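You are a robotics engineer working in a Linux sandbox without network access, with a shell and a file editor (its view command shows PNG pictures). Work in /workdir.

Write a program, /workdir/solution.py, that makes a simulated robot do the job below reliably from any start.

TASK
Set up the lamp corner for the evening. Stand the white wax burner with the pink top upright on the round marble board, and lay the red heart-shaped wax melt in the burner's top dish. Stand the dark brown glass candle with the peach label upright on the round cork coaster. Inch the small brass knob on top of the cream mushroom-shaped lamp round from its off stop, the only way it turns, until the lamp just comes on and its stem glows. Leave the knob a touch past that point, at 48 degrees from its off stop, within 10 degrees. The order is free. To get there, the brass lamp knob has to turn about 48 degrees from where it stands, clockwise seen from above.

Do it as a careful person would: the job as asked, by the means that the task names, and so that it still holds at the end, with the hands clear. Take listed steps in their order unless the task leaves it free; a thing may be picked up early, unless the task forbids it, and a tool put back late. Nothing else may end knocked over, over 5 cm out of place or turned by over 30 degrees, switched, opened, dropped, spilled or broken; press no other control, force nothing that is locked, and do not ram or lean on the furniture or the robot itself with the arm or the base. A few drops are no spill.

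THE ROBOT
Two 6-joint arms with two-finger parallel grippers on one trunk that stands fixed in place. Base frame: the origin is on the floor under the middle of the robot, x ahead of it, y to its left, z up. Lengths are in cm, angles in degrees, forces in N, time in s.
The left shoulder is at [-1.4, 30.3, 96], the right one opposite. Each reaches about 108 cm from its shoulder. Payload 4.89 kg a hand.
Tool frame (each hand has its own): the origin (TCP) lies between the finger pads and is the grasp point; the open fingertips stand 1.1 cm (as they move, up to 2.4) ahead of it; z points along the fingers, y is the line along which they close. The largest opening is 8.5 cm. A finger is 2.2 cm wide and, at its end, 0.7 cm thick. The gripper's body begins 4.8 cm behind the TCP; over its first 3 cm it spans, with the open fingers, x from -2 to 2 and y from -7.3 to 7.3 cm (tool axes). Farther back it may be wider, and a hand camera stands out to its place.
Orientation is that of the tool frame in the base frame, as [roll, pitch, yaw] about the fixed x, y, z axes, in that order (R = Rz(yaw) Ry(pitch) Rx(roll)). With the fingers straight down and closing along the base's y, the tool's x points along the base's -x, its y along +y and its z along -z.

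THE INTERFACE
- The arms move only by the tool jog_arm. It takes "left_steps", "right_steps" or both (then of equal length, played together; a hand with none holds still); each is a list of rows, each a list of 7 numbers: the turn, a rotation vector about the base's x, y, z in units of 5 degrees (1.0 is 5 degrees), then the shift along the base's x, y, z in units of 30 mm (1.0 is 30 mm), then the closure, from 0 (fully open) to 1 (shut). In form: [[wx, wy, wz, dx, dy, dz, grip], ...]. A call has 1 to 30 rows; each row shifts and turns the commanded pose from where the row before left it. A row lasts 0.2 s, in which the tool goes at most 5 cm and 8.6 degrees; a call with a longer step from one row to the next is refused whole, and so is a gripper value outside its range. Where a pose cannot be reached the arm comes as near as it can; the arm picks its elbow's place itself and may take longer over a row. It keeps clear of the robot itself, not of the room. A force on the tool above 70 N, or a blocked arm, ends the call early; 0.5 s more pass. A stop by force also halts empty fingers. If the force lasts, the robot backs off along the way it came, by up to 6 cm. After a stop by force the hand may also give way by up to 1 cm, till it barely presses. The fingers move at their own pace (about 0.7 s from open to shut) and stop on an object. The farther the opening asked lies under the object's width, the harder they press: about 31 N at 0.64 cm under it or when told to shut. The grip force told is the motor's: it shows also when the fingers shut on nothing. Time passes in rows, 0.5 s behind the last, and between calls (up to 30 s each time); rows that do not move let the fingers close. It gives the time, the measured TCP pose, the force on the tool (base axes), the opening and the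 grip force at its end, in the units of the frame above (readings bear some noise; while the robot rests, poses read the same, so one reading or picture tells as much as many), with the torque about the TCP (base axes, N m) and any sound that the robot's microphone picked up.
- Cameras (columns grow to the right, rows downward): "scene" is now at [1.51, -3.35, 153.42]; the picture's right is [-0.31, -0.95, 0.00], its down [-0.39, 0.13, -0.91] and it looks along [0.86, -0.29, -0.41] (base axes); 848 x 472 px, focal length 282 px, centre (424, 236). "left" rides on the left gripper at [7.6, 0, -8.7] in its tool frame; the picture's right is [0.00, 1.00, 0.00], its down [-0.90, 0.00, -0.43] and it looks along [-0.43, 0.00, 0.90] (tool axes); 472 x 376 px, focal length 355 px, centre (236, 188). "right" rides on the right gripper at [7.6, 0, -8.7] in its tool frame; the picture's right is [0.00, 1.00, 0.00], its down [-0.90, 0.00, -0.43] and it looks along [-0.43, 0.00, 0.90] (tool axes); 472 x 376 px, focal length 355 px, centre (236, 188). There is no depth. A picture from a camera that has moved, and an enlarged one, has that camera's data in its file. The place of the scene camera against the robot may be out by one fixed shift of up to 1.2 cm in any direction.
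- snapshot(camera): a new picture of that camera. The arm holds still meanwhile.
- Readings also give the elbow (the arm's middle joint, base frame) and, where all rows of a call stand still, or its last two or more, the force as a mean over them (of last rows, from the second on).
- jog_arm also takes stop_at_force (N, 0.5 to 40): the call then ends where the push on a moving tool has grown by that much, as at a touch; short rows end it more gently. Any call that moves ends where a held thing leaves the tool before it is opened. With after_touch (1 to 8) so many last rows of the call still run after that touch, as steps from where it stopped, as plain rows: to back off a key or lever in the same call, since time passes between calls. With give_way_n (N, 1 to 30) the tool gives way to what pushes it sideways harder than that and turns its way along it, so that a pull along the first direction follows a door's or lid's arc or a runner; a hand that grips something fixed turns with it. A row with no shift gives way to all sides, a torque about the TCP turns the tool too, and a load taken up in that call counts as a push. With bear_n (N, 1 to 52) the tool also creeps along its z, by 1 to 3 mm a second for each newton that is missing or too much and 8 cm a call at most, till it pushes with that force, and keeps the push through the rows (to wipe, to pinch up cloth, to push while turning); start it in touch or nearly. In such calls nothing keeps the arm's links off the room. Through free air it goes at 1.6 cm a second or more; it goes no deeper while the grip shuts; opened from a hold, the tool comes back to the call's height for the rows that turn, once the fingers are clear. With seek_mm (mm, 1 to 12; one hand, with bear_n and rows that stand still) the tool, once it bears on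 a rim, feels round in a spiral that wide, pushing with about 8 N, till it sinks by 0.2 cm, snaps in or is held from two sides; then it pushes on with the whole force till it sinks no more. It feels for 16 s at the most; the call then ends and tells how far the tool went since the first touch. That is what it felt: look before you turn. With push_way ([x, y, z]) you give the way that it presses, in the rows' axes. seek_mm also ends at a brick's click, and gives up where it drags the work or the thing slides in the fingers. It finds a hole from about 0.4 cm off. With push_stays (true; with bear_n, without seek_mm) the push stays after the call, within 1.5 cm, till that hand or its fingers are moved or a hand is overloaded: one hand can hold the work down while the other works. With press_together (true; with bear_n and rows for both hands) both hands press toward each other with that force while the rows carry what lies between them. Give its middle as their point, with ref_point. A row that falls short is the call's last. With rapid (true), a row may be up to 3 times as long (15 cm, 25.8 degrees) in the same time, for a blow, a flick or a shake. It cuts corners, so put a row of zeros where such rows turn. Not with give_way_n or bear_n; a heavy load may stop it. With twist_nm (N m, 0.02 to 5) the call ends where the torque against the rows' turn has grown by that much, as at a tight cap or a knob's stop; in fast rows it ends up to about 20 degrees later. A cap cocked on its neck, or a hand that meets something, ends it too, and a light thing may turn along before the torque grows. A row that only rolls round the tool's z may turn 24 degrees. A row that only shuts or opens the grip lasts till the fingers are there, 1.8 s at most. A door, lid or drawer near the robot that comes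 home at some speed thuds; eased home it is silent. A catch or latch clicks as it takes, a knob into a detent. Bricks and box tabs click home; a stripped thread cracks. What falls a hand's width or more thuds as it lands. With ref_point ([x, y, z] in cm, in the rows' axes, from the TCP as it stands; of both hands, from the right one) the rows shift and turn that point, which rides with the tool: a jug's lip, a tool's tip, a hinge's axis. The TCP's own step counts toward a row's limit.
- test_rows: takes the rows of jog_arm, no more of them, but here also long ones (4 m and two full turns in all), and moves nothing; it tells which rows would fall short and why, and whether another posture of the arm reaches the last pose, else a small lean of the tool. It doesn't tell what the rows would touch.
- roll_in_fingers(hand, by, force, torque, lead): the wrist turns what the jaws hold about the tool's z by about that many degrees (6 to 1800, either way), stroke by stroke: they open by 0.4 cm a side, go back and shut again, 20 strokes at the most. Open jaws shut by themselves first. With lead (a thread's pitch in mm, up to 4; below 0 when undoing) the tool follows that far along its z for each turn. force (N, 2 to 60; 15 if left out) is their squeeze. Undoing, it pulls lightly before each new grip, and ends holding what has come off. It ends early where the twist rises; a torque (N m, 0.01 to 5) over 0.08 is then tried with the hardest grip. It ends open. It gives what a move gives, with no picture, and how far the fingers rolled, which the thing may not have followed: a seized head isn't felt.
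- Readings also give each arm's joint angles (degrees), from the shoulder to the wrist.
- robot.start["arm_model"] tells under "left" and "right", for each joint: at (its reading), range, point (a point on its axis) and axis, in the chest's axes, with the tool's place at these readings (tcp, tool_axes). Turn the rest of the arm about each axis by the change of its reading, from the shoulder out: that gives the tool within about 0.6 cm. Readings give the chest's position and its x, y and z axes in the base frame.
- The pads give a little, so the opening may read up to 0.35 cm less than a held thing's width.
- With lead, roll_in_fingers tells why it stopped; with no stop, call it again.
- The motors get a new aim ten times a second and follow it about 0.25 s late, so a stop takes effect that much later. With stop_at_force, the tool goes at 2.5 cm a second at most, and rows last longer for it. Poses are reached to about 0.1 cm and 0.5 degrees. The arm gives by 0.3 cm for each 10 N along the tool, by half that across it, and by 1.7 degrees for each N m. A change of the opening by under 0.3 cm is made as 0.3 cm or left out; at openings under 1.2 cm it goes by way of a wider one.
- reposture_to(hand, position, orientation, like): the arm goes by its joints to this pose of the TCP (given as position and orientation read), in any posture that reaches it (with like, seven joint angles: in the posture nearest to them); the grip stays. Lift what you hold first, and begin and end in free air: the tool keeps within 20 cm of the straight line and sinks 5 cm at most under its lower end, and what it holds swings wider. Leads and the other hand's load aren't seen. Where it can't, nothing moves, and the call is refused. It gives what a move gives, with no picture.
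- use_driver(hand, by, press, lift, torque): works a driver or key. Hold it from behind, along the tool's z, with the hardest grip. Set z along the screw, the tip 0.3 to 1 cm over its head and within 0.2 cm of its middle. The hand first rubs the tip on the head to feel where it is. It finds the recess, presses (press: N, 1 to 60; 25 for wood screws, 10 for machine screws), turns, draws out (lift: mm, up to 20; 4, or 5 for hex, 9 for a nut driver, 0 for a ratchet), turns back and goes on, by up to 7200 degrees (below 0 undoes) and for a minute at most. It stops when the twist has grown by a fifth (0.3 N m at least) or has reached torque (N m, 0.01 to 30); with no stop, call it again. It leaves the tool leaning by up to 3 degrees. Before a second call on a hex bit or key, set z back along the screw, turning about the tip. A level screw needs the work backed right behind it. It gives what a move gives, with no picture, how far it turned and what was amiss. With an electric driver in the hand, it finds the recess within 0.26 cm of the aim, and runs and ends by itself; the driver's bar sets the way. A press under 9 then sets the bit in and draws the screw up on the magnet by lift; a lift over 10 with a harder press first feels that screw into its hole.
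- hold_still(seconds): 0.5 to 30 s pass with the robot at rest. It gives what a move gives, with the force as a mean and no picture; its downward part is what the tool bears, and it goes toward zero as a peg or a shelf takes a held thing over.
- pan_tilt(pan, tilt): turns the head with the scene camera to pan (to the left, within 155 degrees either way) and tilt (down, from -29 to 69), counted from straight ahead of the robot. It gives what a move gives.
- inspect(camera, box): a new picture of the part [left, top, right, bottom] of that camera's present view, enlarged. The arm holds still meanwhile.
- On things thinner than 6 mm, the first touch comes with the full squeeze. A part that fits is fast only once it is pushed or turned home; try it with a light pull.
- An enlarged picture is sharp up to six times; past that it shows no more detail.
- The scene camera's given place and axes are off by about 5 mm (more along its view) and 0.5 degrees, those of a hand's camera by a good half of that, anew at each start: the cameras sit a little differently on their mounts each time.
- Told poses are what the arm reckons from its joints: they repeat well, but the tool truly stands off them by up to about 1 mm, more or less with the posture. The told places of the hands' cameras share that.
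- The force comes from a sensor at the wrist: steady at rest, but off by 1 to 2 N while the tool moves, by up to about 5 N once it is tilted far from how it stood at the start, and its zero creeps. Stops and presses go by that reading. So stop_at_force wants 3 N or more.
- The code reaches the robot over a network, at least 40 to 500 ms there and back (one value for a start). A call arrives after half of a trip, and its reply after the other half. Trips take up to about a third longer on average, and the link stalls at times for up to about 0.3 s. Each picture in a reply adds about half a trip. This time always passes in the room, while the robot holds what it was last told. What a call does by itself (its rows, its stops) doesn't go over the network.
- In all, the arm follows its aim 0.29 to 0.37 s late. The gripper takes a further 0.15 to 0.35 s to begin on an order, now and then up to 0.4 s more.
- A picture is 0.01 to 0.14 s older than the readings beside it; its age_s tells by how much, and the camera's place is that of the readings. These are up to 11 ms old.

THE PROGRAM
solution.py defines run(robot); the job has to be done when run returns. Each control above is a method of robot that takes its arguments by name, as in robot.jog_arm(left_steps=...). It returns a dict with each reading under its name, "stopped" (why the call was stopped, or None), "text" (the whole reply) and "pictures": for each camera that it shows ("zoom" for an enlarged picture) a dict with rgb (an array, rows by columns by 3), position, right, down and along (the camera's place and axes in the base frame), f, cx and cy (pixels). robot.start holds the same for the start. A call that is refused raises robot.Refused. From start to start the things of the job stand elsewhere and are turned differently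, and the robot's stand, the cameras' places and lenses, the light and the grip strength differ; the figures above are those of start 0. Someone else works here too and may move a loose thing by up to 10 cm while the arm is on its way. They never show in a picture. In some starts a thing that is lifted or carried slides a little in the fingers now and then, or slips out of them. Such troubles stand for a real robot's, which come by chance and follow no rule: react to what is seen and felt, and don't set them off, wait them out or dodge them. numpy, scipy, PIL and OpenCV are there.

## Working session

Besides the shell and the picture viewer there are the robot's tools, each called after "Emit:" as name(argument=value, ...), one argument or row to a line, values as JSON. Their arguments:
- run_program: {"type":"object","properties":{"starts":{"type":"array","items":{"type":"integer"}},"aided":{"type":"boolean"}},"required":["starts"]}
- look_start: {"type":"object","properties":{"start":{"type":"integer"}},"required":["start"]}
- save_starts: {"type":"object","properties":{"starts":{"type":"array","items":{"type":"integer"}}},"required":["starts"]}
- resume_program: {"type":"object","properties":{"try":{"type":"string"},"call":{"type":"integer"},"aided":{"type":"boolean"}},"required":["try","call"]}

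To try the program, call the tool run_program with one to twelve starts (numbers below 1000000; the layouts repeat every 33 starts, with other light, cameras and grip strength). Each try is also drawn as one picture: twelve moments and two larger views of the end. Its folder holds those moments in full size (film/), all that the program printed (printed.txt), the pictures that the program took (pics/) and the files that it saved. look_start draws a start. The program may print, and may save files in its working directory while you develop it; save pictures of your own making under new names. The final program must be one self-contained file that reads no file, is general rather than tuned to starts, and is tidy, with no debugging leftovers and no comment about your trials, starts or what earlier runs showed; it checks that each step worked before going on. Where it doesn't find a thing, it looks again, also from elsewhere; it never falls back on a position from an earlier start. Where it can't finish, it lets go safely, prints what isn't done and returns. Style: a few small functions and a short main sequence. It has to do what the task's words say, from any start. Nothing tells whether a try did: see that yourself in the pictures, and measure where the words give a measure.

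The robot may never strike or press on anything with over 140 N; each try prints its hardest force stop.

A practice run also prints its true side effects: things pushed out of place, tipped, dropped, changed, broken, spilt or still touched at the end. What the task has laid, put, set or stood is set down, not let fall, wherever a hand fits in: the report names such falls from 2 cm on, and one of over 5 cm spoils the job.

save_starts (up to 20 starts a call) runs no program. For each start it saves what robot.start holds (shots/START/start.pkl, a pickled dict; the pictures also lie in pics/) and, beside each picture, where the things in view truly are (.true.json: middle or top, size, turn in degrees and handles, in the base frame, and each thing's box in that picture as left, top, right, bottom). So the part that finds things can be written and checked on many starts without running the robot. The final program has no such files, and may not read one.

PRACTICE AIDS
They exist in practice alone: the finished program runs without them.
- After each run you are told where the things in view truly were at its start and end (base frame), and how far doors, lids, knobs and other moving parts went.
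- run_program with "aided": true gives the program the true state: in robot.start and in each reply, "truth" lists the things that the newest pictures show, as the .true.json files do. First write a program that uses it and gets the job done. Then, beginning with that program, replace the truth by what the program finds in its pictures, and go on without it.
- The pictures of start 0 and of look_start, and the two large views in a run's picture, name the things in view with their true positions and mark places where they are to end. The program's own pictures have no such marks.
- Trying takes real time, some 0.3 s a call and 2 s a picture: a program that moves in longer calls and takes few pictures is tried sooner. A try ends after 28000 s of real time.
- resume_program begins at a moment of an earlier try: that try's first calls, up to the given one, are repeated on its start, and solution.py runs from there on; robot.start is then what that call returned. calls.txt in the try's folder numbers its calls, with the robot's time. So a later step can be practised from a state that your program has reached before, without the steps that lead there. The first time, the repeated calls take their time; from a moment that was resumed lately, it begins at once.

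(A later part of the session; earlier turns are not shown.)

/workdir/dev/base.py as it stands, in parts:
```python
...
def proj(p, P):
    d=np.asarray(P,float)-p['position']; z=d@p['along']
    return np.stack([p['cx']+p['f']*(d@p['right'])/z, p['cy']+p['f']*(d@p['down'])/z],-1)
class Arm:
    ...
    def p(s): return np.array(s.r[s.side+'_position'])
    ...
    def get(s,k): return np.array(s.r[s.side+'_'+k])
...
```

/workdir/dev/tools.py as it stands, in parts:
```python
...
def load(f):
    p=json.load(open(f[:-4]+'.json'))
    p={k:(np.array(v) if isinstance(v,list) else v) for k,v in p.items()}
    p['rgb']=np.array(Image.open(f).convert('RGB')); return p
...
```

Emit:
run_program(
  starts=[1,2,3,4,5,6,7,8,9,10,11,12],
  aided=true,
)

```text
start 1: the program ran to its end; ended at 46 s after 32 calls; force stops 0; side effects: none; picture: runs/005_start1/film.png
truly, at the start (base frame, cm): wax burner middle [83.1, -19.1, 96.3], turned -34.0 degrees; marble board top [73.2, -42.5, 92.6], turned -180.0 degrees; wax melt middle [66.2, -16.4, 91.6], turned 50.0 degrees; wax burner dish top [83.1, -19.1, 99.4], turned -34.0 degrees; jar candle middle [77.3, 8.5, 94.6], turned 56.0 degrees; cork coaster middle [80.7, -3.8, 91.3], turned 14.0 degrees; brass lamp knob middle [99.3, -42.2, 122.2], turned to 0.0 degrees (shut 0.0, open 90.0)
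truly, at the end (base frame, cm): wax burner middle [83.1, -19.1, 96.3], turned -34.0 degrees; marble board top [73.2, -42.5, 92.6], turned -180.0 degrees; wax melt middle [66.2, -16.4, 91.6], turned 50.0 degrees; wax burner dish top [83.1, -19.1, 99.4], turned -34.0 degrees; jar candle middle [77.3, 8.5, 94.6], turned 56.0 degrees; cork coaster middle [80.7, -3.8, 91.3], turned 14.0 degrees; brass lamp knob middle [99.3, -42.2, 122.2], turned to 0.0 degrees (shut 0.0, open 90.0); mushroom lamp middle [99.3, -42.2, 106.1], turned -90.0 degrees; speaker play button middle [101.8, -60.8, 103.2], slid to -0.0 (shut 0.0, open 0.3); volume up button middle [105.0, -62.0, 103.2], slid to -0.0 (shut 0.0, open 0.3); mirror ball middle [79.5, -52.4, 99.0], turned 167.0 degrees; mirror ball middle [77.2, -46.2, 99.0], turned 171.0 degrees; mirror ball middle [73.4, -51.1, 99.5], turned 177.0 degrees; wooden speaker middle [103.5, -60.5, 96.9], turned -80.0 degrees; striped pot middle [76.8, -49.8, 97.2], turned -118.0 degrees; lamp plug middle [112.5, -70.5, 101.9], turned -90.0 degrees
truly, parts that move: brass lamp knob turns from 0 (shut) to 90 (open) degrees: 0 at the start, 0 to 0 on the way, 0 at the end; pod lid turns from 0 (shut) to 95 (open) degrees: -0 at the start, -0 to -0 on the way, -0 at the end; speaker play button slides from 0 (shut) to 3 (open) mm: -0 at the start, -0 to -0 on the way, -0 at the end; volume up button slides from 0 (shut) to 3 (open) mm: -0 at the start, -0 to -0 on the way, -0 at the end; volume down button slides from 0 (shut) to 3 (open) mm: -0 at the start, -0 to -0 on the way, -0 at the end

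start 2: the program ran to its end; ended at 46 s after 32 calls; force stops 0; side effects: none; picture: runs/005_start2/film.png
truly, at the start (base frame, cm): wax burner middle [73.1, -10.4, 96.3], turned 23.0 degrees; marble board top [73.2, -42.5, 92.6], turned 180.0 degrees; wax melt middle [66.3, -19.3, 91.6], turned -82.0 degrees; wax burner dish top [73.1, -10.4, 99.4], turned 23.0 degrees; jar candle middle [60.2, -10.9, 94.6], turned 77.0 degrees; cork coaster middle [86.6, -8.1, 91.3], turned 156.0 degrees; brass lamp knob middle [99.3, -42.2, 122.2], turned to 0.0 degrees (shut 0.0, open 90.0)
truly, at the end (base frame, cm): wax burner middle [73.1, -10.4, 96.3], turned 23.0 degrees; marble board top [73.2, -42.5, 92.6], turned 180.0 degrees; wax melt middle [66.3, -19.3, 91.6], turned -82.0 degrees; wax burner dish top [73.1, -10.4, 99.4], turned 23.0 degrees; jar candle middle [60.2, -10.9, 94.6], turned 77.0 degrees; cork coaster middle [86.6, -8.1, 91.3], turned 156.0 degrees; brass lamp knob middle [99.3, -42.2, 122.2], turned to 0.0 degrees (shut 0.0, open 90.0); mushroom lamp middle [99.3, -42.2, 106.1], turned -90.0 degrees; speaker play button middle [101.8, -60.8, 103.2], slid to -0.0 (shut 0.0, open 0.3); volume up button middle [105.0, -62.0, 103.2], slid to -0.0 (shut 0.0, open 0.3); mirror ball middle [79.5, -52.4, 99.0], turned 167.0 degrees; mirror ball middle [77.2, -46.2, 99.0], turned 171.0 degrees; mirror ball middle [73.3, -51.2, 99.5], turned 177.0 degrees; wooden speaker middle [103.5, -60.5, 96.9], turned -80.0 degrees; striped pot middle [76.8, -49.8, 97.2], turned -118.0 degrees; lamp plug middle [112.4, -70.5, 101.9], turned -90.0 degrees
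truly, parts that move: brass lamp knob turns from 0 (shut) to 90 (open) degrees: 0 at the start, 0 to 0 on the way, 0 at the end; speaker play button slides from 0 (shut) to 3 (open) mm: -0 at the start, -0 to -0 on the way, -0 at the end; volume up button slides from 0 (shut) to 3 (open) mm: -0 at the start, -0 to -0 on the way, -0 at the end; volume down button slides from 0 (shut) to 3 (open) mm: -0 at the start, -0 to -0 on the way, -0 at the end

start 3: the program ran to its end; ended at 45 s after 32 calls; force stops 0; side effects: none; picture: runs/005_start3/film.png
truly, at the start (base frame, cm): wax burner middle [86.9, -3.6, 96.3], turned -5.0 degrees; marble board top [73.2, -37.5, 92.6], turned 180.0 degrees; wax melt middle [74.7, -1.7, 91.6], turned 93.0 degrees; wax burner dish top [86.9, -3.6, 99.4], turned -5.0 degrees; jar candle middle [79.0, -14.1, 94.6], turned 171.0 degrees; cork coaster middle [68.4, 9.3, 91.3], turned -137.0 degrees; brass lamp knob middle [99.3, -37.2, 122.2], turned to 0.0 degrees (shut 0.0, open 90.0)
truly, at the end (base frame, cm): wax burner middle [86.9, -3.6, 96.3], turned -5.0 degrees; marble board top [73.2, -37.5, 92.6], turned 180.0 degrees; wax melt middle [74.7, -1.7, 91.6], turned 93.0 degrees; wax burner dish top [86.9, -3.6, 99.4], turned -5.0 degrees; jar candle middle [79.0, -14.1, 94.6], turned 171.0 degrees; cork coaster middle [68.4, 9.3, 91.3], turned -137.0 degrees; brass lamp knob middle [99.3, -37.2, 122.2], turned to 0.0 degrees (shut 0.0, open 90.0); mushroom lamp middle [99.3, -37.2, 106.1], turned -90.0 degrees; volume down button middle [104.4, -53.7, 103.2], slid to -0.0 (shut 0.0, open 0.3); speaker play button middle [101.8, -55.8, 103.2], slid to -0.0 (shut 0.0, open 0.3); volume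 up button middle [105.0, -57.0, 103.2], slid to -0.0 (shut 0.0, open 0.3); mirror ball middle [79.5, -47.4, 99.0], turned 167.0 degrees; mirror ball middle [77.2, -41.2, 99.0], turned 171.0 degrees; mirror ball middle [80.0, -43.8, 95.9], turned -169.0 degrees; mirror ball middle [73.3, -46.2, 99.5], turned 177.0 degrees; wooden speaker middle [103.5, -55.5, 96.9], turned -80.0 degrees
truly, parts that move: brass lamp knob turns from 0 (shut) to 90 (open) degrees: 0 at the start, 0 to 0 on the way, 0 at the end; speaker play button slides from 0 (shut) to 3 (open) mm: -0 at the start, -0 to -0 on the way, -0 at the end; volume down button slides from 0 (shut) to 3 (open) mm: -0 at the start, -0 to -0 on the way, -0 at the end; volume up button slides from 0 (shut) to 3 (open) mm: -0 at the start, -0 to -0 on the way, -0 at the end

start 4: the program ran to its end; ended at 58 s after 32 calls; force stops 0; side effects: none; picture: runs/005_start4/film.png
truly, at the start (base frame, cm): wax burner middle [97.0, 0.4, 96.3], turned 167.0 degrees; marble board top [78.2, -37.5, 92.6], turned 180.0 degrees; wax melt middle [87.9, -17.9, 91.6], turned 75.0 degrees; wax burner dish top [97.0, 0.4, 99.4], turned 167.0 degrees; jar candle middle [71.8, 14.3, 94.6], turned -21.0 degrees; cork coaster middle [80.7, -5.9, 91.3], turned 141.0 degrees
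truly, at the end (base frame, cm): wax burner middle [97.0, 0.4, 96.3], turned 167.0 degrees; marble board top [78.2, -37.5, 92.6], turned 180.0 degrees; wax melt middle [87.9, -17.9, 91.6], turned 75.0 degrees; wax burner dish top [97.0, 0.4, 99.4], turned 167.0 degrees; jar candle middle [71.8, 14.3, 94.6], turned -21.0 degrees; cork coaster middle [80.7, -5.9, 91.3], turned 141.0 degrees; brass lamp knob middle [104.3, -37.2, 122.2], turned to 0.0 degrees (shut 0.0, open 90.0); mushroom lamp middle [104.3, -37.2, 106.1], turned -90.0 degrees; volume down button middle [109.4, -53.7, 103.2], slid to -0.0 (shut 0.0, open 0.3); speaker play button middle [106.8, -55.8, 103.2], slid to -0.0 (shut 0.0, open 0.3); volume up button middle [110.0, -57.0, 103.2], slid to -0.0 (shut 0.0, open 0.3); mirror ball middle [84.5, -47.4, 99.0], turned 167.0 degrees; mirror ball middle [82.2, -41.2, 99.0], turned 171.0 degrees; mirror ball middle [85.0, -43.8, 95.9], turned -169.0 degrees; mirror ball middle [78.3, -46.2, 99.5], turned 177.0 degrees; wooden speaker middle [108.5, -55.5, 96.9], turned -80.0 degrees
truly, parts that move: brass lamp knob turns from 0 (shut) to 90 (open) degrees: 0 at the start, 0 to 0 on the way, 0 at the end; volume down button slides from 0 (shut) to 3 (open) mm: -0 at the start, -0 to -0 on the way, -0 at the end; speaker play button slides from 0 (shut) to 3 (open) mm: -0 at the start, -0 to -0 on the way, -0 at the end; volume up button slides from 0 (shut) to 3 (open) mm: -0 at the start, -0 to -0 on the way, -0 at the end

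start 5: the program ran to its end; ended at 53 s after 32 calls; force stops 0; side effects: none; picture: runs/005_start5/film.png
truly, at the start (base frame, cm): wax burner middle [78.8, -16.4, 96.3], turned 145.0 degrees; marble board top [73.2, -42.5, 92.6], turned 180.0 degrees; wax melt middle [61.5, -1.2, 91.6], turned -149.0 degrees; wax burner dish top [78.8, -16.4, 99.4], turned 145.0 degrees; jar candle middle [64.2, -13.7, 94.6], turned -53.0 degrees; cork coaster middle [70.3, 9.9, 91.3], turned -112.0 degrees; brass lamp knob middle [99.3, -42.2, 122.2], turned to 0.0 degrees (shut 0.0, open 90.0)
truly, at the end (base frame, cm): wax burner middle [78.8, -16.4, 96.3], turned 145.0 degrees; marble board top [73.2, -42.5, 92.6], turned 180.0 degrees; wax melt middle [61.5, -1.2, 91.6], turned -149.0 degrees; wax burner dish top [78.8, -16.4, 99.4], turned 145.0 degrees; jar candle middle [64.2, -13.7, 94.6], turned -53.0 degrees; cork coaster middle [70.3, 9.9, 91.3], turned -112.0 degrees; brass lamp knob middle [99.3, -42.2, 122.2], turned to 0.0 degrees (shut 0.0, open 90.0); mushroom lamp middle [99.3, -42.2, 106.1], turned -90.0 degrees; speaker play button middle [101.8, -60.8, 103.2], slid to -0.0 (shut 0.0, open 0.3); volume up button middle [105.0, -62.0, 103.2], slid to -0.0 (shut 0.0, open 0.3); mirror ball middle [79.5, -52.4, 99.0], turned 167.0 degrees; mirror ball middle [77.2, -46.2, 99.0], turned 171.0 degrees; mirror ball middle [80.0, -48.8, 95.9], turned -169.0 degrees; mirror ball middle [73.3, -51.2, 99.5], turned 177.0 degrees; wooden speaker middle [103.5, -60.5, 96.9], turned -80.0 degrees; striped pot middle [76.8, -49.8, 97.2], turned -118.0 degrees
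truly, parts that move: brass lamp knob turns from 0 (shut) to 90 (open) degrees: 0 at the start, 0 to 0 on the way, 0 at the end; speaker play button slides from 0 (shut) to 3 (open) mm: -0 at the start, -0 to -0 on the way, -0 at the end; volume up button slides from 0 (shut) to 3 (open) mm: -0 at the start, -0 to -0 on the way, -0 at the end; volume down button slides from 0 (shut) to 3 (open) mm: -0 at the start, -0 to -0 on the way, -0 at the end

start 6: the program ran to its end; ended at 53 s after 32 calls; force stops 0; side effects: none; picture: runs/005_start6/film.png
truly, at the start (base frame, cm): wax burner middle [87.7, -17.0, 96.3], turned 59.0 degrees; marble board top [73.2, -42.5, 92.6], turned -180.0 degrees; wax melt middle [66.9, -22.6, 91.6], turned -172.0 degrees; wax burner dish top [87.7, -17.0, 99.4], turned 59.0 degrees; jar candle middle [62.6, 7.0, 94.6], turned 102.0 degrees; cork coaster middle [87.4, 4.9, 91.3], turned 27.0 degrees
truly, at the end (base frame, cm): wax burner middle [87.7, -17.0, 96.3], turned 59.0 degrees; marble board top [73.2, -42.5, 92.6], turned -180.0 degrees; wax melt middle [66.9, -22.6, 91.6], turned -172.0 degrees; wax burner dish top [87.7, -17.0, 99.4], turned 59.0 degrees; jar candle middle [62.6, 7.0, 94.6], turned 102.0 degrees; cork coaster middle [87.4, 4.9, 91.3], turned 27.0 degrees; brass lamp knob middle [99.3, -42.2, 122.2], turned to 0.0 degrees (shut 0.0, open 90.0); mushroom lamp middle [99.3, -42.2, 106.1], turned -90.0 degrees; volume down button middle [104.4, -58.6, 103.2], slid to -0.0 (shut 0.0, open 0.3); speaker play button middle [101.8, -60.8, 103.2], slid to -0.0 (shut 0.0, open 0.3); volume up button middle [105.0, -62.0, 103.2], slid to -0.0 (shut 0.0, open 0.3); mirror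 ball middle [79.5, -52.4, 99.0], turned 167.0 degrees; mirror ball middle [77.2, -46.2, 99.0], turned 171.0 degrees; mirror ball middle [73.4, -51.1, 99.5], turned 177.0 degrees; wooden speaker middle [103.5, -60.5, 96.9], turned -80.0 degrees; striped pot middle [76.8, -49.8, 97.2], turned -118.0 degrees
truly, parts that move: brass lamp knob turns from 0 (shut) to 90 (open) degrees: 0 at the start, 0 to 0 on the way, 0 at the end; pod lid turns from 0 (shut) to 95 (open) degrees: -0 at the start, -0 to -0 on the way, -0 at the end; speaker play button slides from 0 (shut) to 3 (open) mm: -0 at the start, -0 to -0 on the way, -0 at the end; volume down button slides from 0 (shut) to 3 (open) mm: -0 at the start, -0 to -0 on the way, -0 at the end; volume up button slides from 0 (shut) to 3 (open) mm: -0 at the start, -0 to -0 on the way, -0 at the end

start 7: the program ran to its end; ended at 45 s after 32 calls; force stops 0; side effects: none; picture: runs/005_start7/film.png
truly, at the start (base frame, cm): wax burner middle [77.7, -21.3, 96.3], turned -71.0 degrees; marble board top [73.2, -42.5, 92.6], turned 180.0 degrees; wax melt middle [64.6, 0.1, 91.6], turned 114.0 degrees; wax burner dish top [77.7, -21.3, 99.4], turned -71.0 degrees; jar candle middle [59.2, 8.3, 94.6], turned 103.0 degrees; cork coaster middle [62.7, -14.8, 91.3], turned 119.0 degrees; brass lamp knob middle [99.3, -42.2, 122.2], turned to 0.0 degrees (shut 0.0, open 90.0)
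truly, at the end (base frame, cm): wax burner middle [77.7, -21.3, 96.3], turned -71.0 degrees; marble board top [73.2, -42.5, 92.6], turned 180.0 degrees; wax melt middle [64.6, 0.1, 91.6], turned 114.0 degrees; wax burner dish top [77.7, -21.3, 99.4], turned -71.0 degrees; jar candle middle [59.2, 8.3, 94.6], turned 103.0 degrees; cork coaster middle [62.7, -14.8, 91.3], turned 119.0 degrees; brass lamp knob middle [99.3, -42.2, 122.2], turned to 0.0 degrees (shut 0.0, open 90.0); mushroom lamp middle [99.3, -42.2, 106.1], turned -90.0 degrees; volume down button middle [104.4, -58.7, 103.2], slid to -0.0 (shut 0.0, open 0.3); speaker play button middle [101.8, -60.8, 103.2], slid to -0.0 (shut 0.0, open 0.3); volume up button middle [105.0, -62.0, 103.2], slid to -0.0 (shut 0.0, open 0.3); mirror ball middle [79.5, -52.4, 99.0], turned 167.0 degrees; mirror ball middle [77.2, -46.2, 99.0], turned 171.0 degrees; mirror ball middle [73.3, -51.2, 99.5], turned 177.0 degrees; wooden speaker middle [103.5, -60.5, 96.9], turned -80.0 degrees; striped pot middle [76.8, -49.8, 97.2], turned -118.0 degrees
truly, parts that move: brass lamp knob turns from 0 (shut) to 90 (open) degrees: 0 at the start, 0 to 0 on the way, 0 at the end; speaker play button slides from 0 (shut) to 3 (open) mm: -0 at the start, -0 to -0 on the way, -0 at the end; volume down button slides from 0 (shut) to 3 (open) mm: -0 at the start, -0 to -0 on the way, -0 at the end; volume up button slides from 0 (shut) to 3 (open) mm: -0 at the start, -0 to -0 on the way, -0 at the end

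start 8: the program ran to its end; ended at 49 s after 32 calls; force stops 0; side effects: none; picture: runs/005_start8/film.png
truly, at the start (base frame, cm): wax burner middle [78.2, -14.5, 96.3], turned -116.0 degrees; marble board top [78.2, -42.5, 92.6], turned 180.0 degrees; wax melt middle [63.5, -11.5, 91.6], turned 92.0 degrees; wax burner dish top [78.2, -14.5, 99.4], turned -116.0 degrees; jar candle middle [70.3, 8.2, 94.6], turned -94.0 degrees; cork coaster middle [86.4, 4.7, 91.3], turned -133.0 degrees; brass lamp knob middle [104.3, -42.2, 122.2], turned to 0.0 degrees (shut 0.0, open 90.0)
truly, at the end (base frame, cm): wax burner middle [78.2, -14.5, 96.3], turned -116.0 degrees; marble board top [78.2, -42.5, 92.6], turned 180.0 degrees; wax melt middle [63.5, -11.5, 91.6], turned 92.0 degrees; wax burner dish top [78.2, -14.5, 99.4], turned -116.0 degrees; jar candle middle [70.3, 8.2, 94.6], turned -94.0 degrees; cork coaster middle [86.4, 4.7, 91.3], turned -133.0 degrees; brass lamp knob middle [104.3, -42.2, 122.2], turned to 0.0 degrees (shut 0.0, open 90.0); mushroom lamp middle [104.3, -42.2, 106.1], turned -90.0 degrees; volume down button middle [109.4, -58.7, 103.2], slid to -0.0 (shut 0.0, open 0.3); speaker play button middle [106.8, -60.8, 103.2], slid to -0.0 (shut 0.0, open 0.3); volume up button middle [110.0, -62.0, 103.2], slid to -0.0 (shut 0.0, open 0.3); mirror ball middle [84.5, -52.4, 99.0], turned 167.0 degrees; mirror ball middle [82.2, -46.2, 99.0], turned 171.0 degrees; mirror ball middle [78.3, -51.2, 99.5], turned 177.0 degrees; wooden speaker middle [108.5, -60.5, 96.9], turned -80.0 degrees; striped pot middle [81.8, -49.8, 97.2], turned -118.0 degrees
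truly, parts that move: brass lamp knob turns from 0 (shut) to 90 (open) degrees: 0 at the start, 0 to 0 on the way, 0 at the end; pod lid turns from 0 (shut) to 95 (open) degrees: -0 at the start, -0 to -0 on the way, -0 at the end; speaker play button slides from 0 (shut) to 3 (open) mm: -0 at the start, -0 to -0 on the way, -0 at the end; volume down button slides from 0 (shut) to 3 (open) mm: -0 at the start, -0 to -0 on the way, -0 at the end; volume up button slides from 0 (shut) to 3 (open) mm: -0 at the start, -0 to -0 on the way, -0 at the end

start 9: the program ran to its end; ended at 53 s after 32 calls; force stops 0; side effects: none; picture: runs/005_start9/film.png
truly, at the start (base frame, cm): wax burner middle [74.7, -11.8, 96.3], turned -157.0 degrees; marble board top [78.2, -42.5, 92.6], turned 180.0 degrees; wax melt middle [74.2, -2.1, 91.6], turned -22.0 degrees; wax burner dish top [74.7, -11.8, 99.4], turned -157.0 degrees; jar candle middle [65.1, 3.8, 94.6], turned 17.0 degrees; cork coaster middle [97.2, 4.2, 91.3], turned -39.0 degrees
truly, at the end (base frame, cm): wax burner middle [74.7, -11.8, 96.3], turned -157.0 degrees; marble board top [78.2, -42.5, 92.6], turned 180.0 degrees; wax melt middle [74.2, -2.1, 91.6], turned -22.0 degrees; wax burner dish top [74.7, -11.8, 99.4], turned -157.0 degrees; jar candle middle [65.1, 3.8, 94.6], turned 17.0 degrees; cork coaster middle [97.2, 4.2, 91.3], turned -39.0 degrees; brass lamp knob middle [104.3, -42.2, 122.2], turned to 0.0 degrees (shut 0.0, open 90.0); mushroom lamp middle [104.3, -42.2, 106.1], turned -90.0 degrees; volume down button middle [109.4, -58.7, 103.2], slid to -0.0 (shut 0.0, open 0.3); speaker play button middle [106.8, -60.8, 103.2], slid to -0.0 (shut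 0.0, open 0.3); volume up button middle [110.0, -62.0, 103.2], slid to -0.0 (shut 0.0, open 0.3); mirror ball middle [84.5, -52.4, 99.0], turned 167.0 degrees; mirror ball middle [82.2, -46.2, 99.0], turned 171.0 degrees; mirror ball middle [78.3, -51.2, 99.5], turned 177.0 degrees; wooden speaker middle [108.5, -60.5, 96.9], turned -80.0 degrees; striped pot middle [81.8, -49.8, 97.2], turned -118.0 degrees
truly, parts that move: brass lamp knob turns from 0 (shut) to 90 (open) degrees: 0 at the start, 0 to 0 on the way, 0 at the end; pod lid turns from 0 (shut) to 95 (open) degrees: -0 at the start, -0 to -0 on the way, -0 at the end; speaker play button slides from 0 (shut) to 3 (open) mm: -0 at the start, -0 to -0 on the way, -0 at the end; volume down button slides from 0 (shut) to 3 (open) mm: -0 at the start, -0 to -0 on the way, -0 at the end; volume up button slides from 0 (shut) to 3 (open) mm: -0 at the start, -0 to -0 on the way, -0 at the end

start 10: the program ran to its end; ended at 45 s after 32 calls; force stops 0; side effects: none; picture: runs/005_start10/film.png
truly, at the start (base frame, cm): wax burner middle [75.1, -18.6, 96.3], turned 22.0 degrees; marble board top [73.2, -47.5, 92.6], turned 180.0 degrees; wax melt middle [65.5, -27.0, 91.6], turned -153.0 degrees; wax burner dish top [75.1, -18.6, 99.4], turned 22.0 degrees; jar candle middle [64.6, -7.5, 94.6], turned 74.0 degrees; cork coaster middle [87.9, -16.0, 91.3], turned 162.0 degrees
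truly, at the end (base frame, cm): wax burner middle [75.1, -18.6, 96.3], turned 22.0 degrees; marble board top [73.2, -47.5, 92.6], turned 180.0 degrees; wax melt middle [65.5, -27.0, 91.6], turned -153.0 degrees; wax burner dish top [75.1, -18.6, 99.4], turned 22.0 degrees; jar candle middle [64.6, -7.5, 94.6], turned 74.0 degrees; cork coaster middle [87.9, -16.0, 91.3], turned 162.0 degrees; brass lamp knob middle [99.3, -47.2, 122.2], turned to 0.0 degrees (shut 0.0, open 90.0); mushroom lamp middle [99.3, -47.2, 106.1], turned -90.0 degrees; speaker play button middle [101.8, -65.8, 103.2], slid to -0.0 (shut 0.0, open 0.3); volume up button middle [105.0, -67.0, 103.2], slid to -0.0 (shut 0.0, open 0.3); mirror ball middle [79.5, -57.4, 99.0], turned 167.0 degrees; mirror ball middle [77.2, -51.2, 99.0], turned 171.0 degrees; mirror ball middle [73.3, -56.2, 99.5], turned 177.0 degrees; wooden speaker middle [103.5, -65.5, 96.9], turned -80.0 degrees; striped pot middle [76.8, -54.8, 97.2], turned -118.0 degrees; lamp plug middle [112.4, -75.5, 101.9], turned -90.0 degrees
truly, parts that move: brass lamp knob turns from 0 (shut) to 90 (open) degrees: 0 at the start, 0 to 0 on the way, 0 at the end; speaker play button slides from 0 (shut) to 3 (open) mm: -0 at the start, -0 to -0 on the way, -0 at the end; volume up button slides from 0 (shut) to 3 (open) mm: -0 at the start, -0 to -0 on the way, -0 at the end; volume down button slides from 0 (shut) to 3 (open) mm: -0 at the start, -0 to -0 on the way, -0 at the end

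start 11: the program ran to its end; ended at 45 s after 32 calls; force stops 0; side effects: none; picture: runs/005_start11/film.png
truly, at the start (base frame, cm): wax burner middle [79.1, -14.9, 96.3], turned -30.0 degrees; marble board top [73.2, -37.5, 92.6], turned -180.0 degrees; wax melt middle [65.7, -14.6, 91.6], turned 35.0 degrees; wax burner dish top [79.1, -14.9, 99.4], turned -30.0 degrees; jar candle middle [59.5, 7.1, 94.6], turned 105.0 degrees; cork coaster middle [77.0, 7.0, 91.3], turned -65.0 degrees; brass lamp knob middle [99.3, -37.2, 122.2], turned to 0.0 degrees (shut 0.0, open 90.0)
truly, at the end (base frame, cm): wax burner middle [79.1, -14.9, 96.3], turned -30.0 degrees; marble board top [73.2, -37.5, 92.6], turned -180.0 degrees; wax melt middle [65.7, -14.6, 91.6], turned 35.0 degrees; wax burner dish top [79.1, -14.9, 99.4], turned -30.0 degrees; jar candle middle [59.5, 7.1, 94.6], turned 105.0 degrees; cork coaster middle [77.0, 7.0, 91.3], turned -65.0 degrees; brass lamp knob middle [99.3, -37.2, 122.2], turned to 0.0 degrees (shut 0.0, open 90.0); mushroom lamp middle [99.3, -37.2, 106.1], turned -90.0 degrees; volume down button middle [104.4, -53.6, 103.2], slid to -0.0 (shut 0.0, open 0.3); speaker play button middle [101.8, -55.8, 103.2], slid to -0.0 (shut 0.0, open 0.3); volume up button middle [105.0, -57.0, 103.2], slid to -0.0 (shut 0.0, open 0.3); mirror ball middle [79.5, -47.4, 99.0], turned 167.0 degrees; mirror ball middle [77.2, -41.2, 99.0], turned 171.0 degrees; mirror ball middle [80.0, -43.7, 95.9], turned -169.0 degrees; mirror ball middle [73.4, -46.1, 99.5], turned 177.0 degrees; wooden speaker middle [103.5, -55.5, 96.9], turned -80.0 degrees
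truly, parts that move: brass lamp knob turns from 0 (shut) to 90 (open) degrees: 0 at the start, 0 to 0 on the way, 0 at the end; speaker play button slides from 0 (shut) to 3 (open) mm: -0 at the start, -0 to -0 on the way, -0 at the end; volume down button slides from 0 (shut) to 3 (open) mm: -0 at the start, -0 to -0 on the way, -0 at the end; volume up button slides from 0 (shut) to 3 (open) mm: -0 at the start, -0 to -0 on the way, -0 at the end

start 12: the program ran to its end; ended at 51 s after 32 calls; force stops 0; side effects: none; picture: runs/005_start12/film.png
truly, at the start (base frame, cm): wax burner middle [87.1, -17.6, 96.3], turned -146.0 degrees; marble board top [73.2, -42.5, 92.6], turned 180.0 degrees; wax melt middle [69.2, -24.6, 91.6], turned -160.0 degrees; wax burner dish top [87.1, -17.6, 99.4], turned -146.0 degrees; jar candle middle [61.3, 4.3, 94.6], turned -50.0 degrees; cork coaster middle [88.0, -0.4, 91.3], turned -75.0 degrees; brass lamp knob middle [99.3, -42.2, 122.2], turned to 0.0 degrees (shut 0.0, open 90.0)
truly, at the end (base frame, cm): wax burner middle [87.1, -17.6, 96.3], turned -146.0 degrees; marble board top [73.2, -42.5, 92.6], turned 180.0 degrees; wax melt middle [69.2, -24.6, 91.6], turned -160.0 degrees; wax burner dish top [87.1, -17.6, 99.4], turned -146.0 degrees; jar candle middle [61.3, 4.3, 94.6], turned -50.0 degrees; cork coaster middle [88.0, -0.4, 91.3], turned -75.0 degrees; brass lamp knob middle [99.3, -42.2, 122.2], turned to 0.0 degrees (shut 0.0, open 90.0); mushroom lamp middle [99.3, -42.2, 106.1], turned -90.0 degrees; volume down button middle [104.4, -58.7, 103.2], slid to -0.0 (shut 0.0, open 0.3); speaker play button middle [101.8, -60.8, 103.2], slid to -0.0 (shut 0.0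, open 0.3); volume up button middle [105.0, -62.0, 103.2], slid to -0.0 (shut 0.0, open 0.3); mirror ball middle [79.5, -52.4, 99.0], turned 167.0 degrees; mirror ball middle [77.2, -46.2, 99.0], turned 171.0 degrees; mirror ball middle [80.0, -48.8, 95.9], turned -169.0 degrees; mirror ball middle [73.3, -51.2, 99.5], turned 177.0 degrees; wooden speaker middle [103.5, -60.5, 96.9], turned -80.0 degrees
truly, parts that move: brass lamp knob turns from 0 (shut) to 90 (open) degrees: 0 at the start, 0 to 0 on the way, 0 at the end; pod lid turns from 0 (shut) to 95 (open) degrees: -0 at the start, -0 to -0 on the way, -0 at the end; speaker play button slides from 0 (shut) to 3 (open) mm: -0 at the start, -0 to -0 on the way, -0 at the end; volume down button slides from 0 (shut) to 3 (open) mm: -0 at the start, -0 to -0 on the way, -0 at the end; volume up button slides from 0 (shut) to 3 (open) mm: -0 at the start, -0 to -0 on the way, -0 at the end
```

```bash
cd /workdir; ls runs/005_start1; python3 - <<'E'
import pickle,glob,numpy as np
from PIL import Image
import cv2
rows=[]
for s in range(1,13):
    D=pickle.load(open(f'runs/005_start{s}/data.pkl','rb'))
    rows.append(np.hstack([cv2.resize(p['rgb'],(188,150),interpolation=cv2.INTER_AREA) for n,p,t in D[4:]]))
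    if s==1:
        for t in D[2][2]+D[1][2]+D[3][2]: print(t['name'],t.get('centre'),t.get('size'),t.get('foot_top_z'))
Image.fromarray(np.vstack(rows)).save('my/z.png')
rows=[]
for s in (2,4,7,10):
    D=pickle.load(open(f'runs/005_start{s}/data.pkl','rb'))
    rows.append(np.hstack([cv2.resize(p['rgb'],(565,315),interpolation=cv2.INTER_AREA) for n,p,t in D[1:4]])); print([p['f'] for n,p,t in D[:4]])
Image.fromarray(np.vstack(rows)).save('my/z2.png')
E
```

```text
calls.txt
data.pkl
film
film.png
pics
printed.txt
solution.py
wax burner [83.1, -19.1, 96.3] [8.6, 8.5, 10.5] [91.0, 101.5]
marble board None [16.0, 16.0] None
wax melt [66.2, -16.4, 91.6] [3.0, 2.9, 1.2] [91.0, 92.2]
wax burner dish None [4.8, 4.8] None
jar candle [77.3, 8.5, 94.6] [6.4, 6.4, 7.2] [91.0, 98.2]
cork coaster [80.7, -3.8, 91.3] [9.2, 9.2, 0.6] [91.0, 91.6]
brass lamp knob [99.3, -42.2, 122.2] None None
wax burner [83.1, -19.1, 96.3] [8.6, 8.5, 10.5] [91.0, 101.5]
marble board None [16.0, 16.0] None
wax melt [66.2, -16.4, 91.6] [3.0, 2.9, 1.2] [91.0, 92.2]
wax burner dish None [4.8, 4.8] None
jar candle [77.3, 8.5, 94.6] [6.4, 6.4, 7.2] [91.0, 98.2]
cork coaster [80.7, -3.8, 91.3] [9.2, 9.2, 0.6] [91.0, 91.6]
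brass lamp knob [99.3, -42.2, 122.2] None None
wax burner [83.1, -19.1, 96.3] [8.6, 8.5, 10.5] [91.0, 101.5]
marble board None [16.0, 16.0] None
wax melt [66.2, -16.4, 91.6] [3.0, 2.9, 1.2] [91.0, 92.2]
wax burner dish None [4.8, 4.8] None
jar candle [77.3, 8.5, 94.6] [6.4, 6.4, 7.2] [91.0, 98.2]
cork coaster [80.7, -3.8, 91.3] [9.2, 9.2, 0.6] [91.0, 91.6]
brass lamp knob [99.3, -42.2, 122.2] None None
[367.6, 980.4, 1045.4, 822.4]
[350.7, 979.4, 1047.6, 819.4]
[357.3, 986.2, 1047.4, 818.6]
[308.2, 982.8, 1046.4, 821.8]
```

View /workdir/my/z.png

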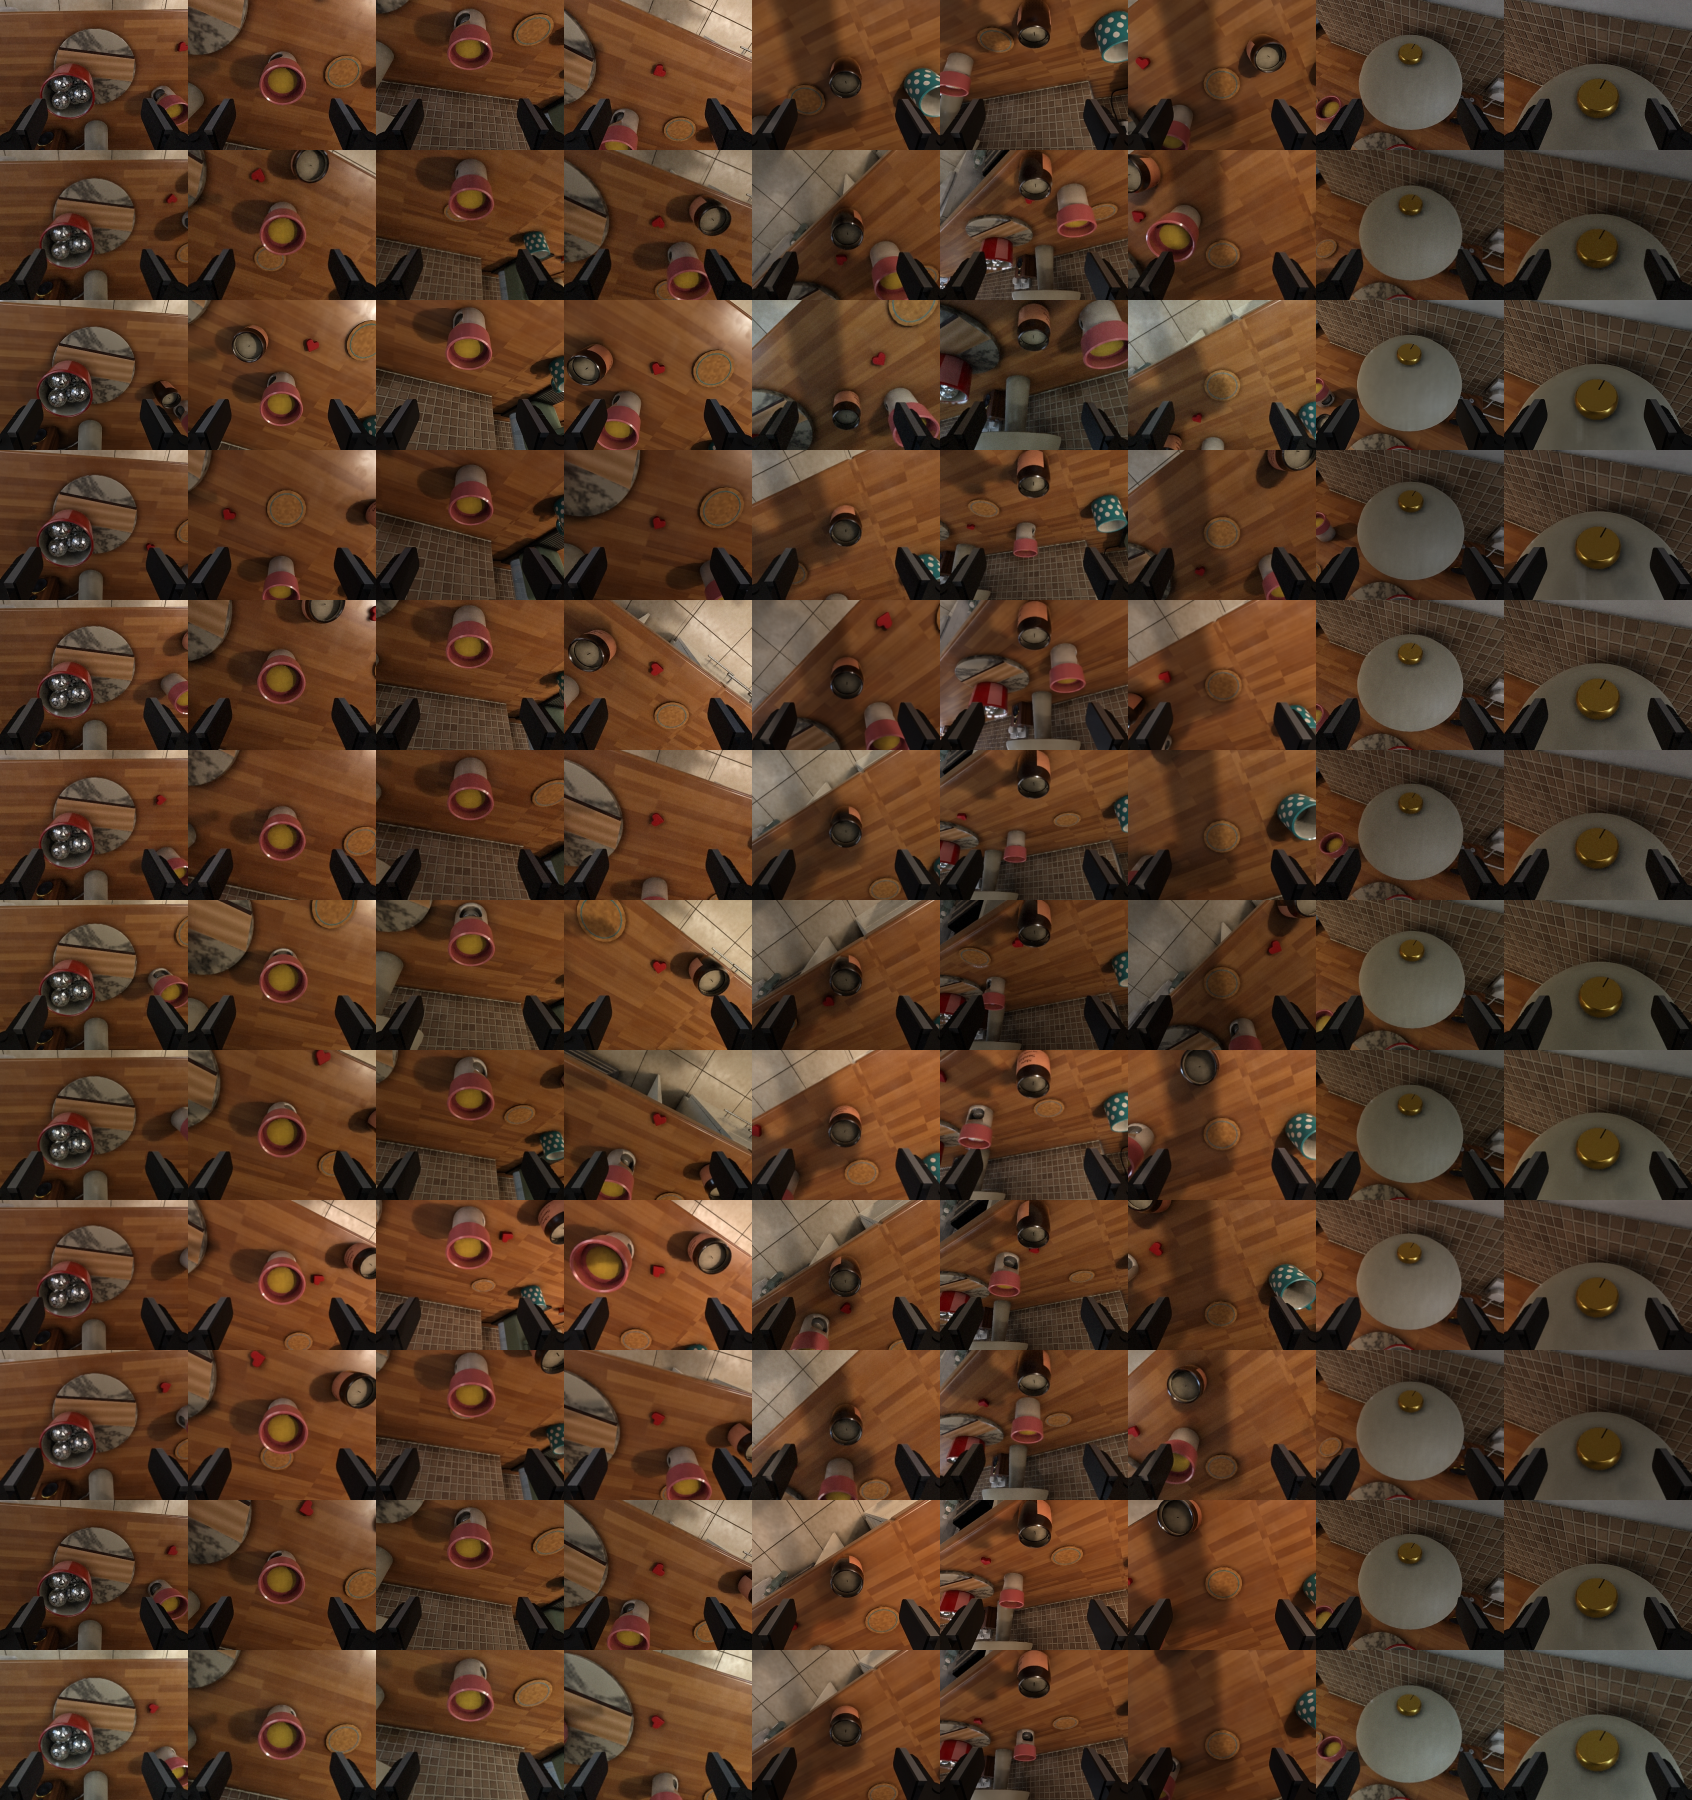

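View /workdir/my/z2.png

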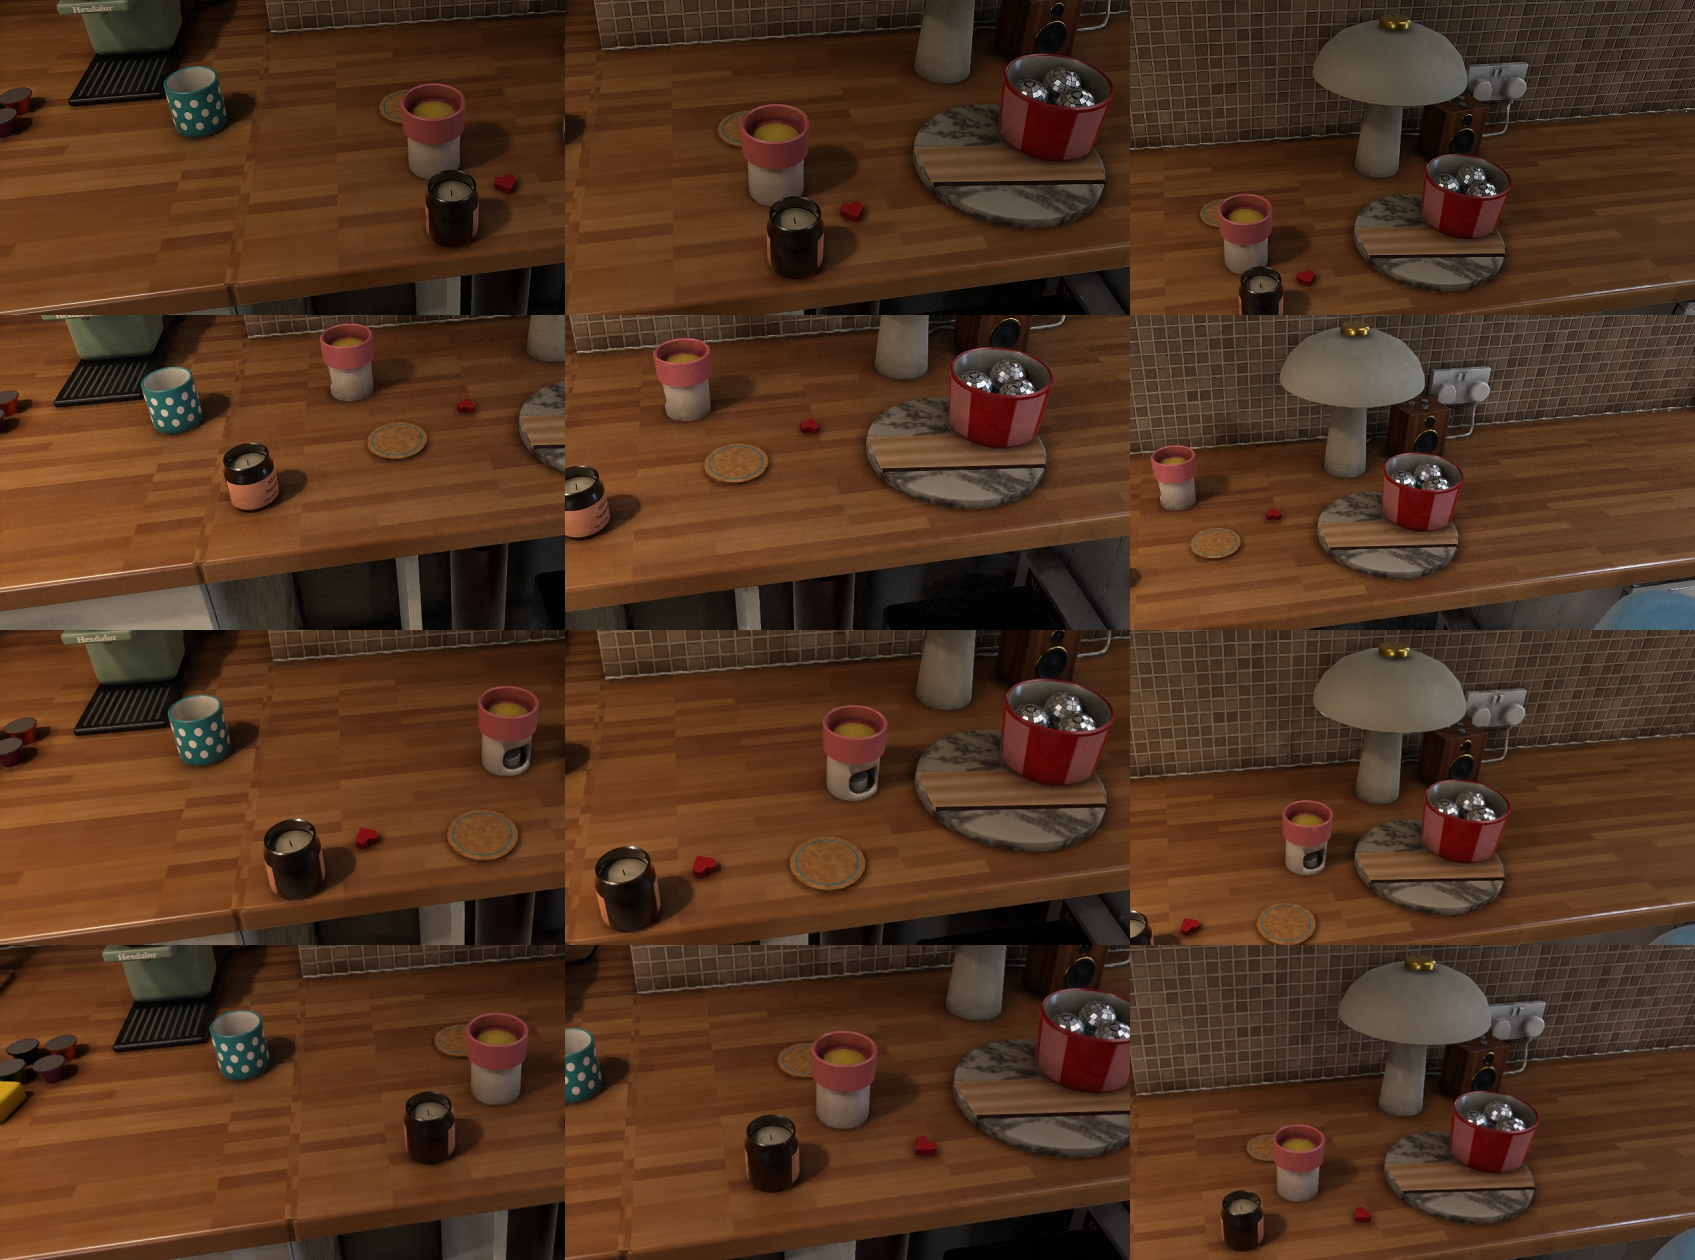

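```bash
cd /workdir; cat > dev/data.py <<'E'
import pickle,glob,numpy as np
def dataset(pat='/workdir/runs/005_start*/data.pkl'):
    for f in sorted(glob.glob(pat),key=lambda f:int(f.split('start')[1].split('/')[0])):
        D=pickle.load(open(f,'rb')); T={}
        for n,p,t in D:
            for x in t: T[x['name']]=np.array(x.get('centre',x.get('top')))
        T['striped pot']=T['marble board']+[3.6,-7.3,4.6]
        for i,(n,p,t) in enumerate(D): yield int(f.split('start')[1].split('/')[0]),i,n,p,T
E
python3 - <<'E'
import sys; sys.path.insert(0,'/workdir/dev')
from tools import *; from data import *
from collections import defaultdict
S=defaultdict(list)
a=np.linspace(0,2*np.pi,60,endpoint=False)
def ring(p,c,r,z):
    P=np.c_[c[0]+r*np.cos(a),c[1]+r*np.sin(a),0*a+z]; uv=proj(p,P).astype(int)
    ok=(uv>=0).all(1)&(uv<p['rgb'].shape[1::-1]).all(1); uv=uv[ok]
    return cv2.blur(p['rgb'],(2,2))[uv[:,1],uv[:,0]]
for s,i,n,p,T in dataset():
    if n=='wax burner':
        S['pink'].append(ring(p,T[n],4,101.5))
        if i==5: S['yellow'].append(ring(p,T[n],1.2,99.4)); S['wood'].append(ring(p,T[n],10,91))
    if n=='wax melt': S['red'].append(ring(p,T[n],.6,92.2)); S['wood2'].append(ring(p,T[n],3,91))
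    if n=='jar candle' and i==8: S['cream'].append(ring(p,T[n],1.2,96.8)); S['crim'].append(ring(p,T[n],2.7,98.2)); S['woodshade'].append(ring(p,T[n],8,91))
    if n=='cork coaster': S['teal'].append(ring(p,T[n],3.85,91.6)); S['cork'].append(ring(p,T[n],2.5,91.6))
    if n=='marble board': S['marble'].append(ring(p,T[n]+[-8,0,0],2.5,92.6)); S['marble2'].append(ring(p,T[n]+[7,6,0],2.5,92.6)); S['potrim'].append(ring(p,T['striped pot'],6.85,101.8))
    if n=='knob': S['brass'].append(ring(p,T['brass lamp knob'],1.5,123)); S['dome'].append(ring(p,T['brass lamp knob'],7,120))
for k,v in S.items():
    v=np.vstack(v).astype(np.float32); h=cv2.cvtColor(v[None]/255,cv2.COLOR_RGB2HSV)[0]; h[:,0]=(h[:,0]+90)%360-90
    l=np.log(v+8); q=lambda x:np.percentile(x,[2,15,50,85,98]).round(2)
    print(f'{k:9}','H',q(h[:,0]).round(),'S',q(h[:,1]),'V',q(h[:,2]))
E
```

```text
marble    H [13. 24. 30. 35. 44.] S [0.18 0.23 0.29 0.55 0.77] V [0.12 0.21 0.33 0.47 0.53]
marble2   H [26. 29. 32. 36. 42.] S [0.23 0.29 0.34 0.38 0.42] V [0.18 0.22 0.31 0.38 0.44]
potrim    H [-10.   0.   5.  22.  49.] S [0.09 0.3  0.53 0.75 0.85] V [0.08 0.21 0.32 0.42 0.56]
pink      H [-2.  1.  4. 12. 38.] S [0.33 0.47 0.54 0.65 0.79] V [0.2  0.36 0.5  0.64 0.81]
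yellow    H [37. 38. 40. 41. 44.] S [0.73 0.75 0.77 0.78 0.8 ] V [0.44 0.47 0.5  0.56 0.64]
wood      H [ 0.  9. 24. 26. 35.] S [0.42 0.65 0.69 0.73 0.77] V [0.19 0.24 0.38 0.47 0.58]
red       H [-1.  0.  1.  2. 17.] S [0.73 0.82 0.84 0.86 0.89] V [0.3  0.4  0.48 0.54 0.61]
wood2     H [21. 23. 25. 27. 28.] S [0.62 0.67 0.69 0.72 0.74] V [0.28 0.35 0.43 0.49 0.58]
cream     H [21. 31. 34. 38. 67.] S [0.13 0.31 0.36 0.41 0.46] V [0.08 0.18 0.23 0.28 0.34]
crim      H [-30.  17.  24.  32. 220.] S [0.04 0.18 0.43 0.64 0.8 ] V [0.05 0.07 0.12 0.22 0.38]
woodshade H [20. 22. 25. 29. 35.] S [0.26 0.44 0.66 0.71 0.74] V [0.11 0.24 0.37 0.51 0.6 ]
teal      H [25. 26. 30. 36. 49.] S [0.18 0.3  0.44 0.64 0.7 ] V [0.19 0.23 0.32 0.44 0.55]
cork      H [25. 26. 27. 29. 33.] S [0.59 0.66 0.69 0.72 0.75] V [0.24 0.31 0.36 0.49 0.59]
brass     H [35. 37. 39. 40. 44.] S [0.69 0.75 0.78 0.8  0.84] V [0.2  0.27 0.3  0.33 0.34]
dome      H [30. 35. 40. 48. 69.] S [0.1  0.16 0.23 0.28 0.33] V [0.06 0.29 0.32 0.36 0.4 ]
```

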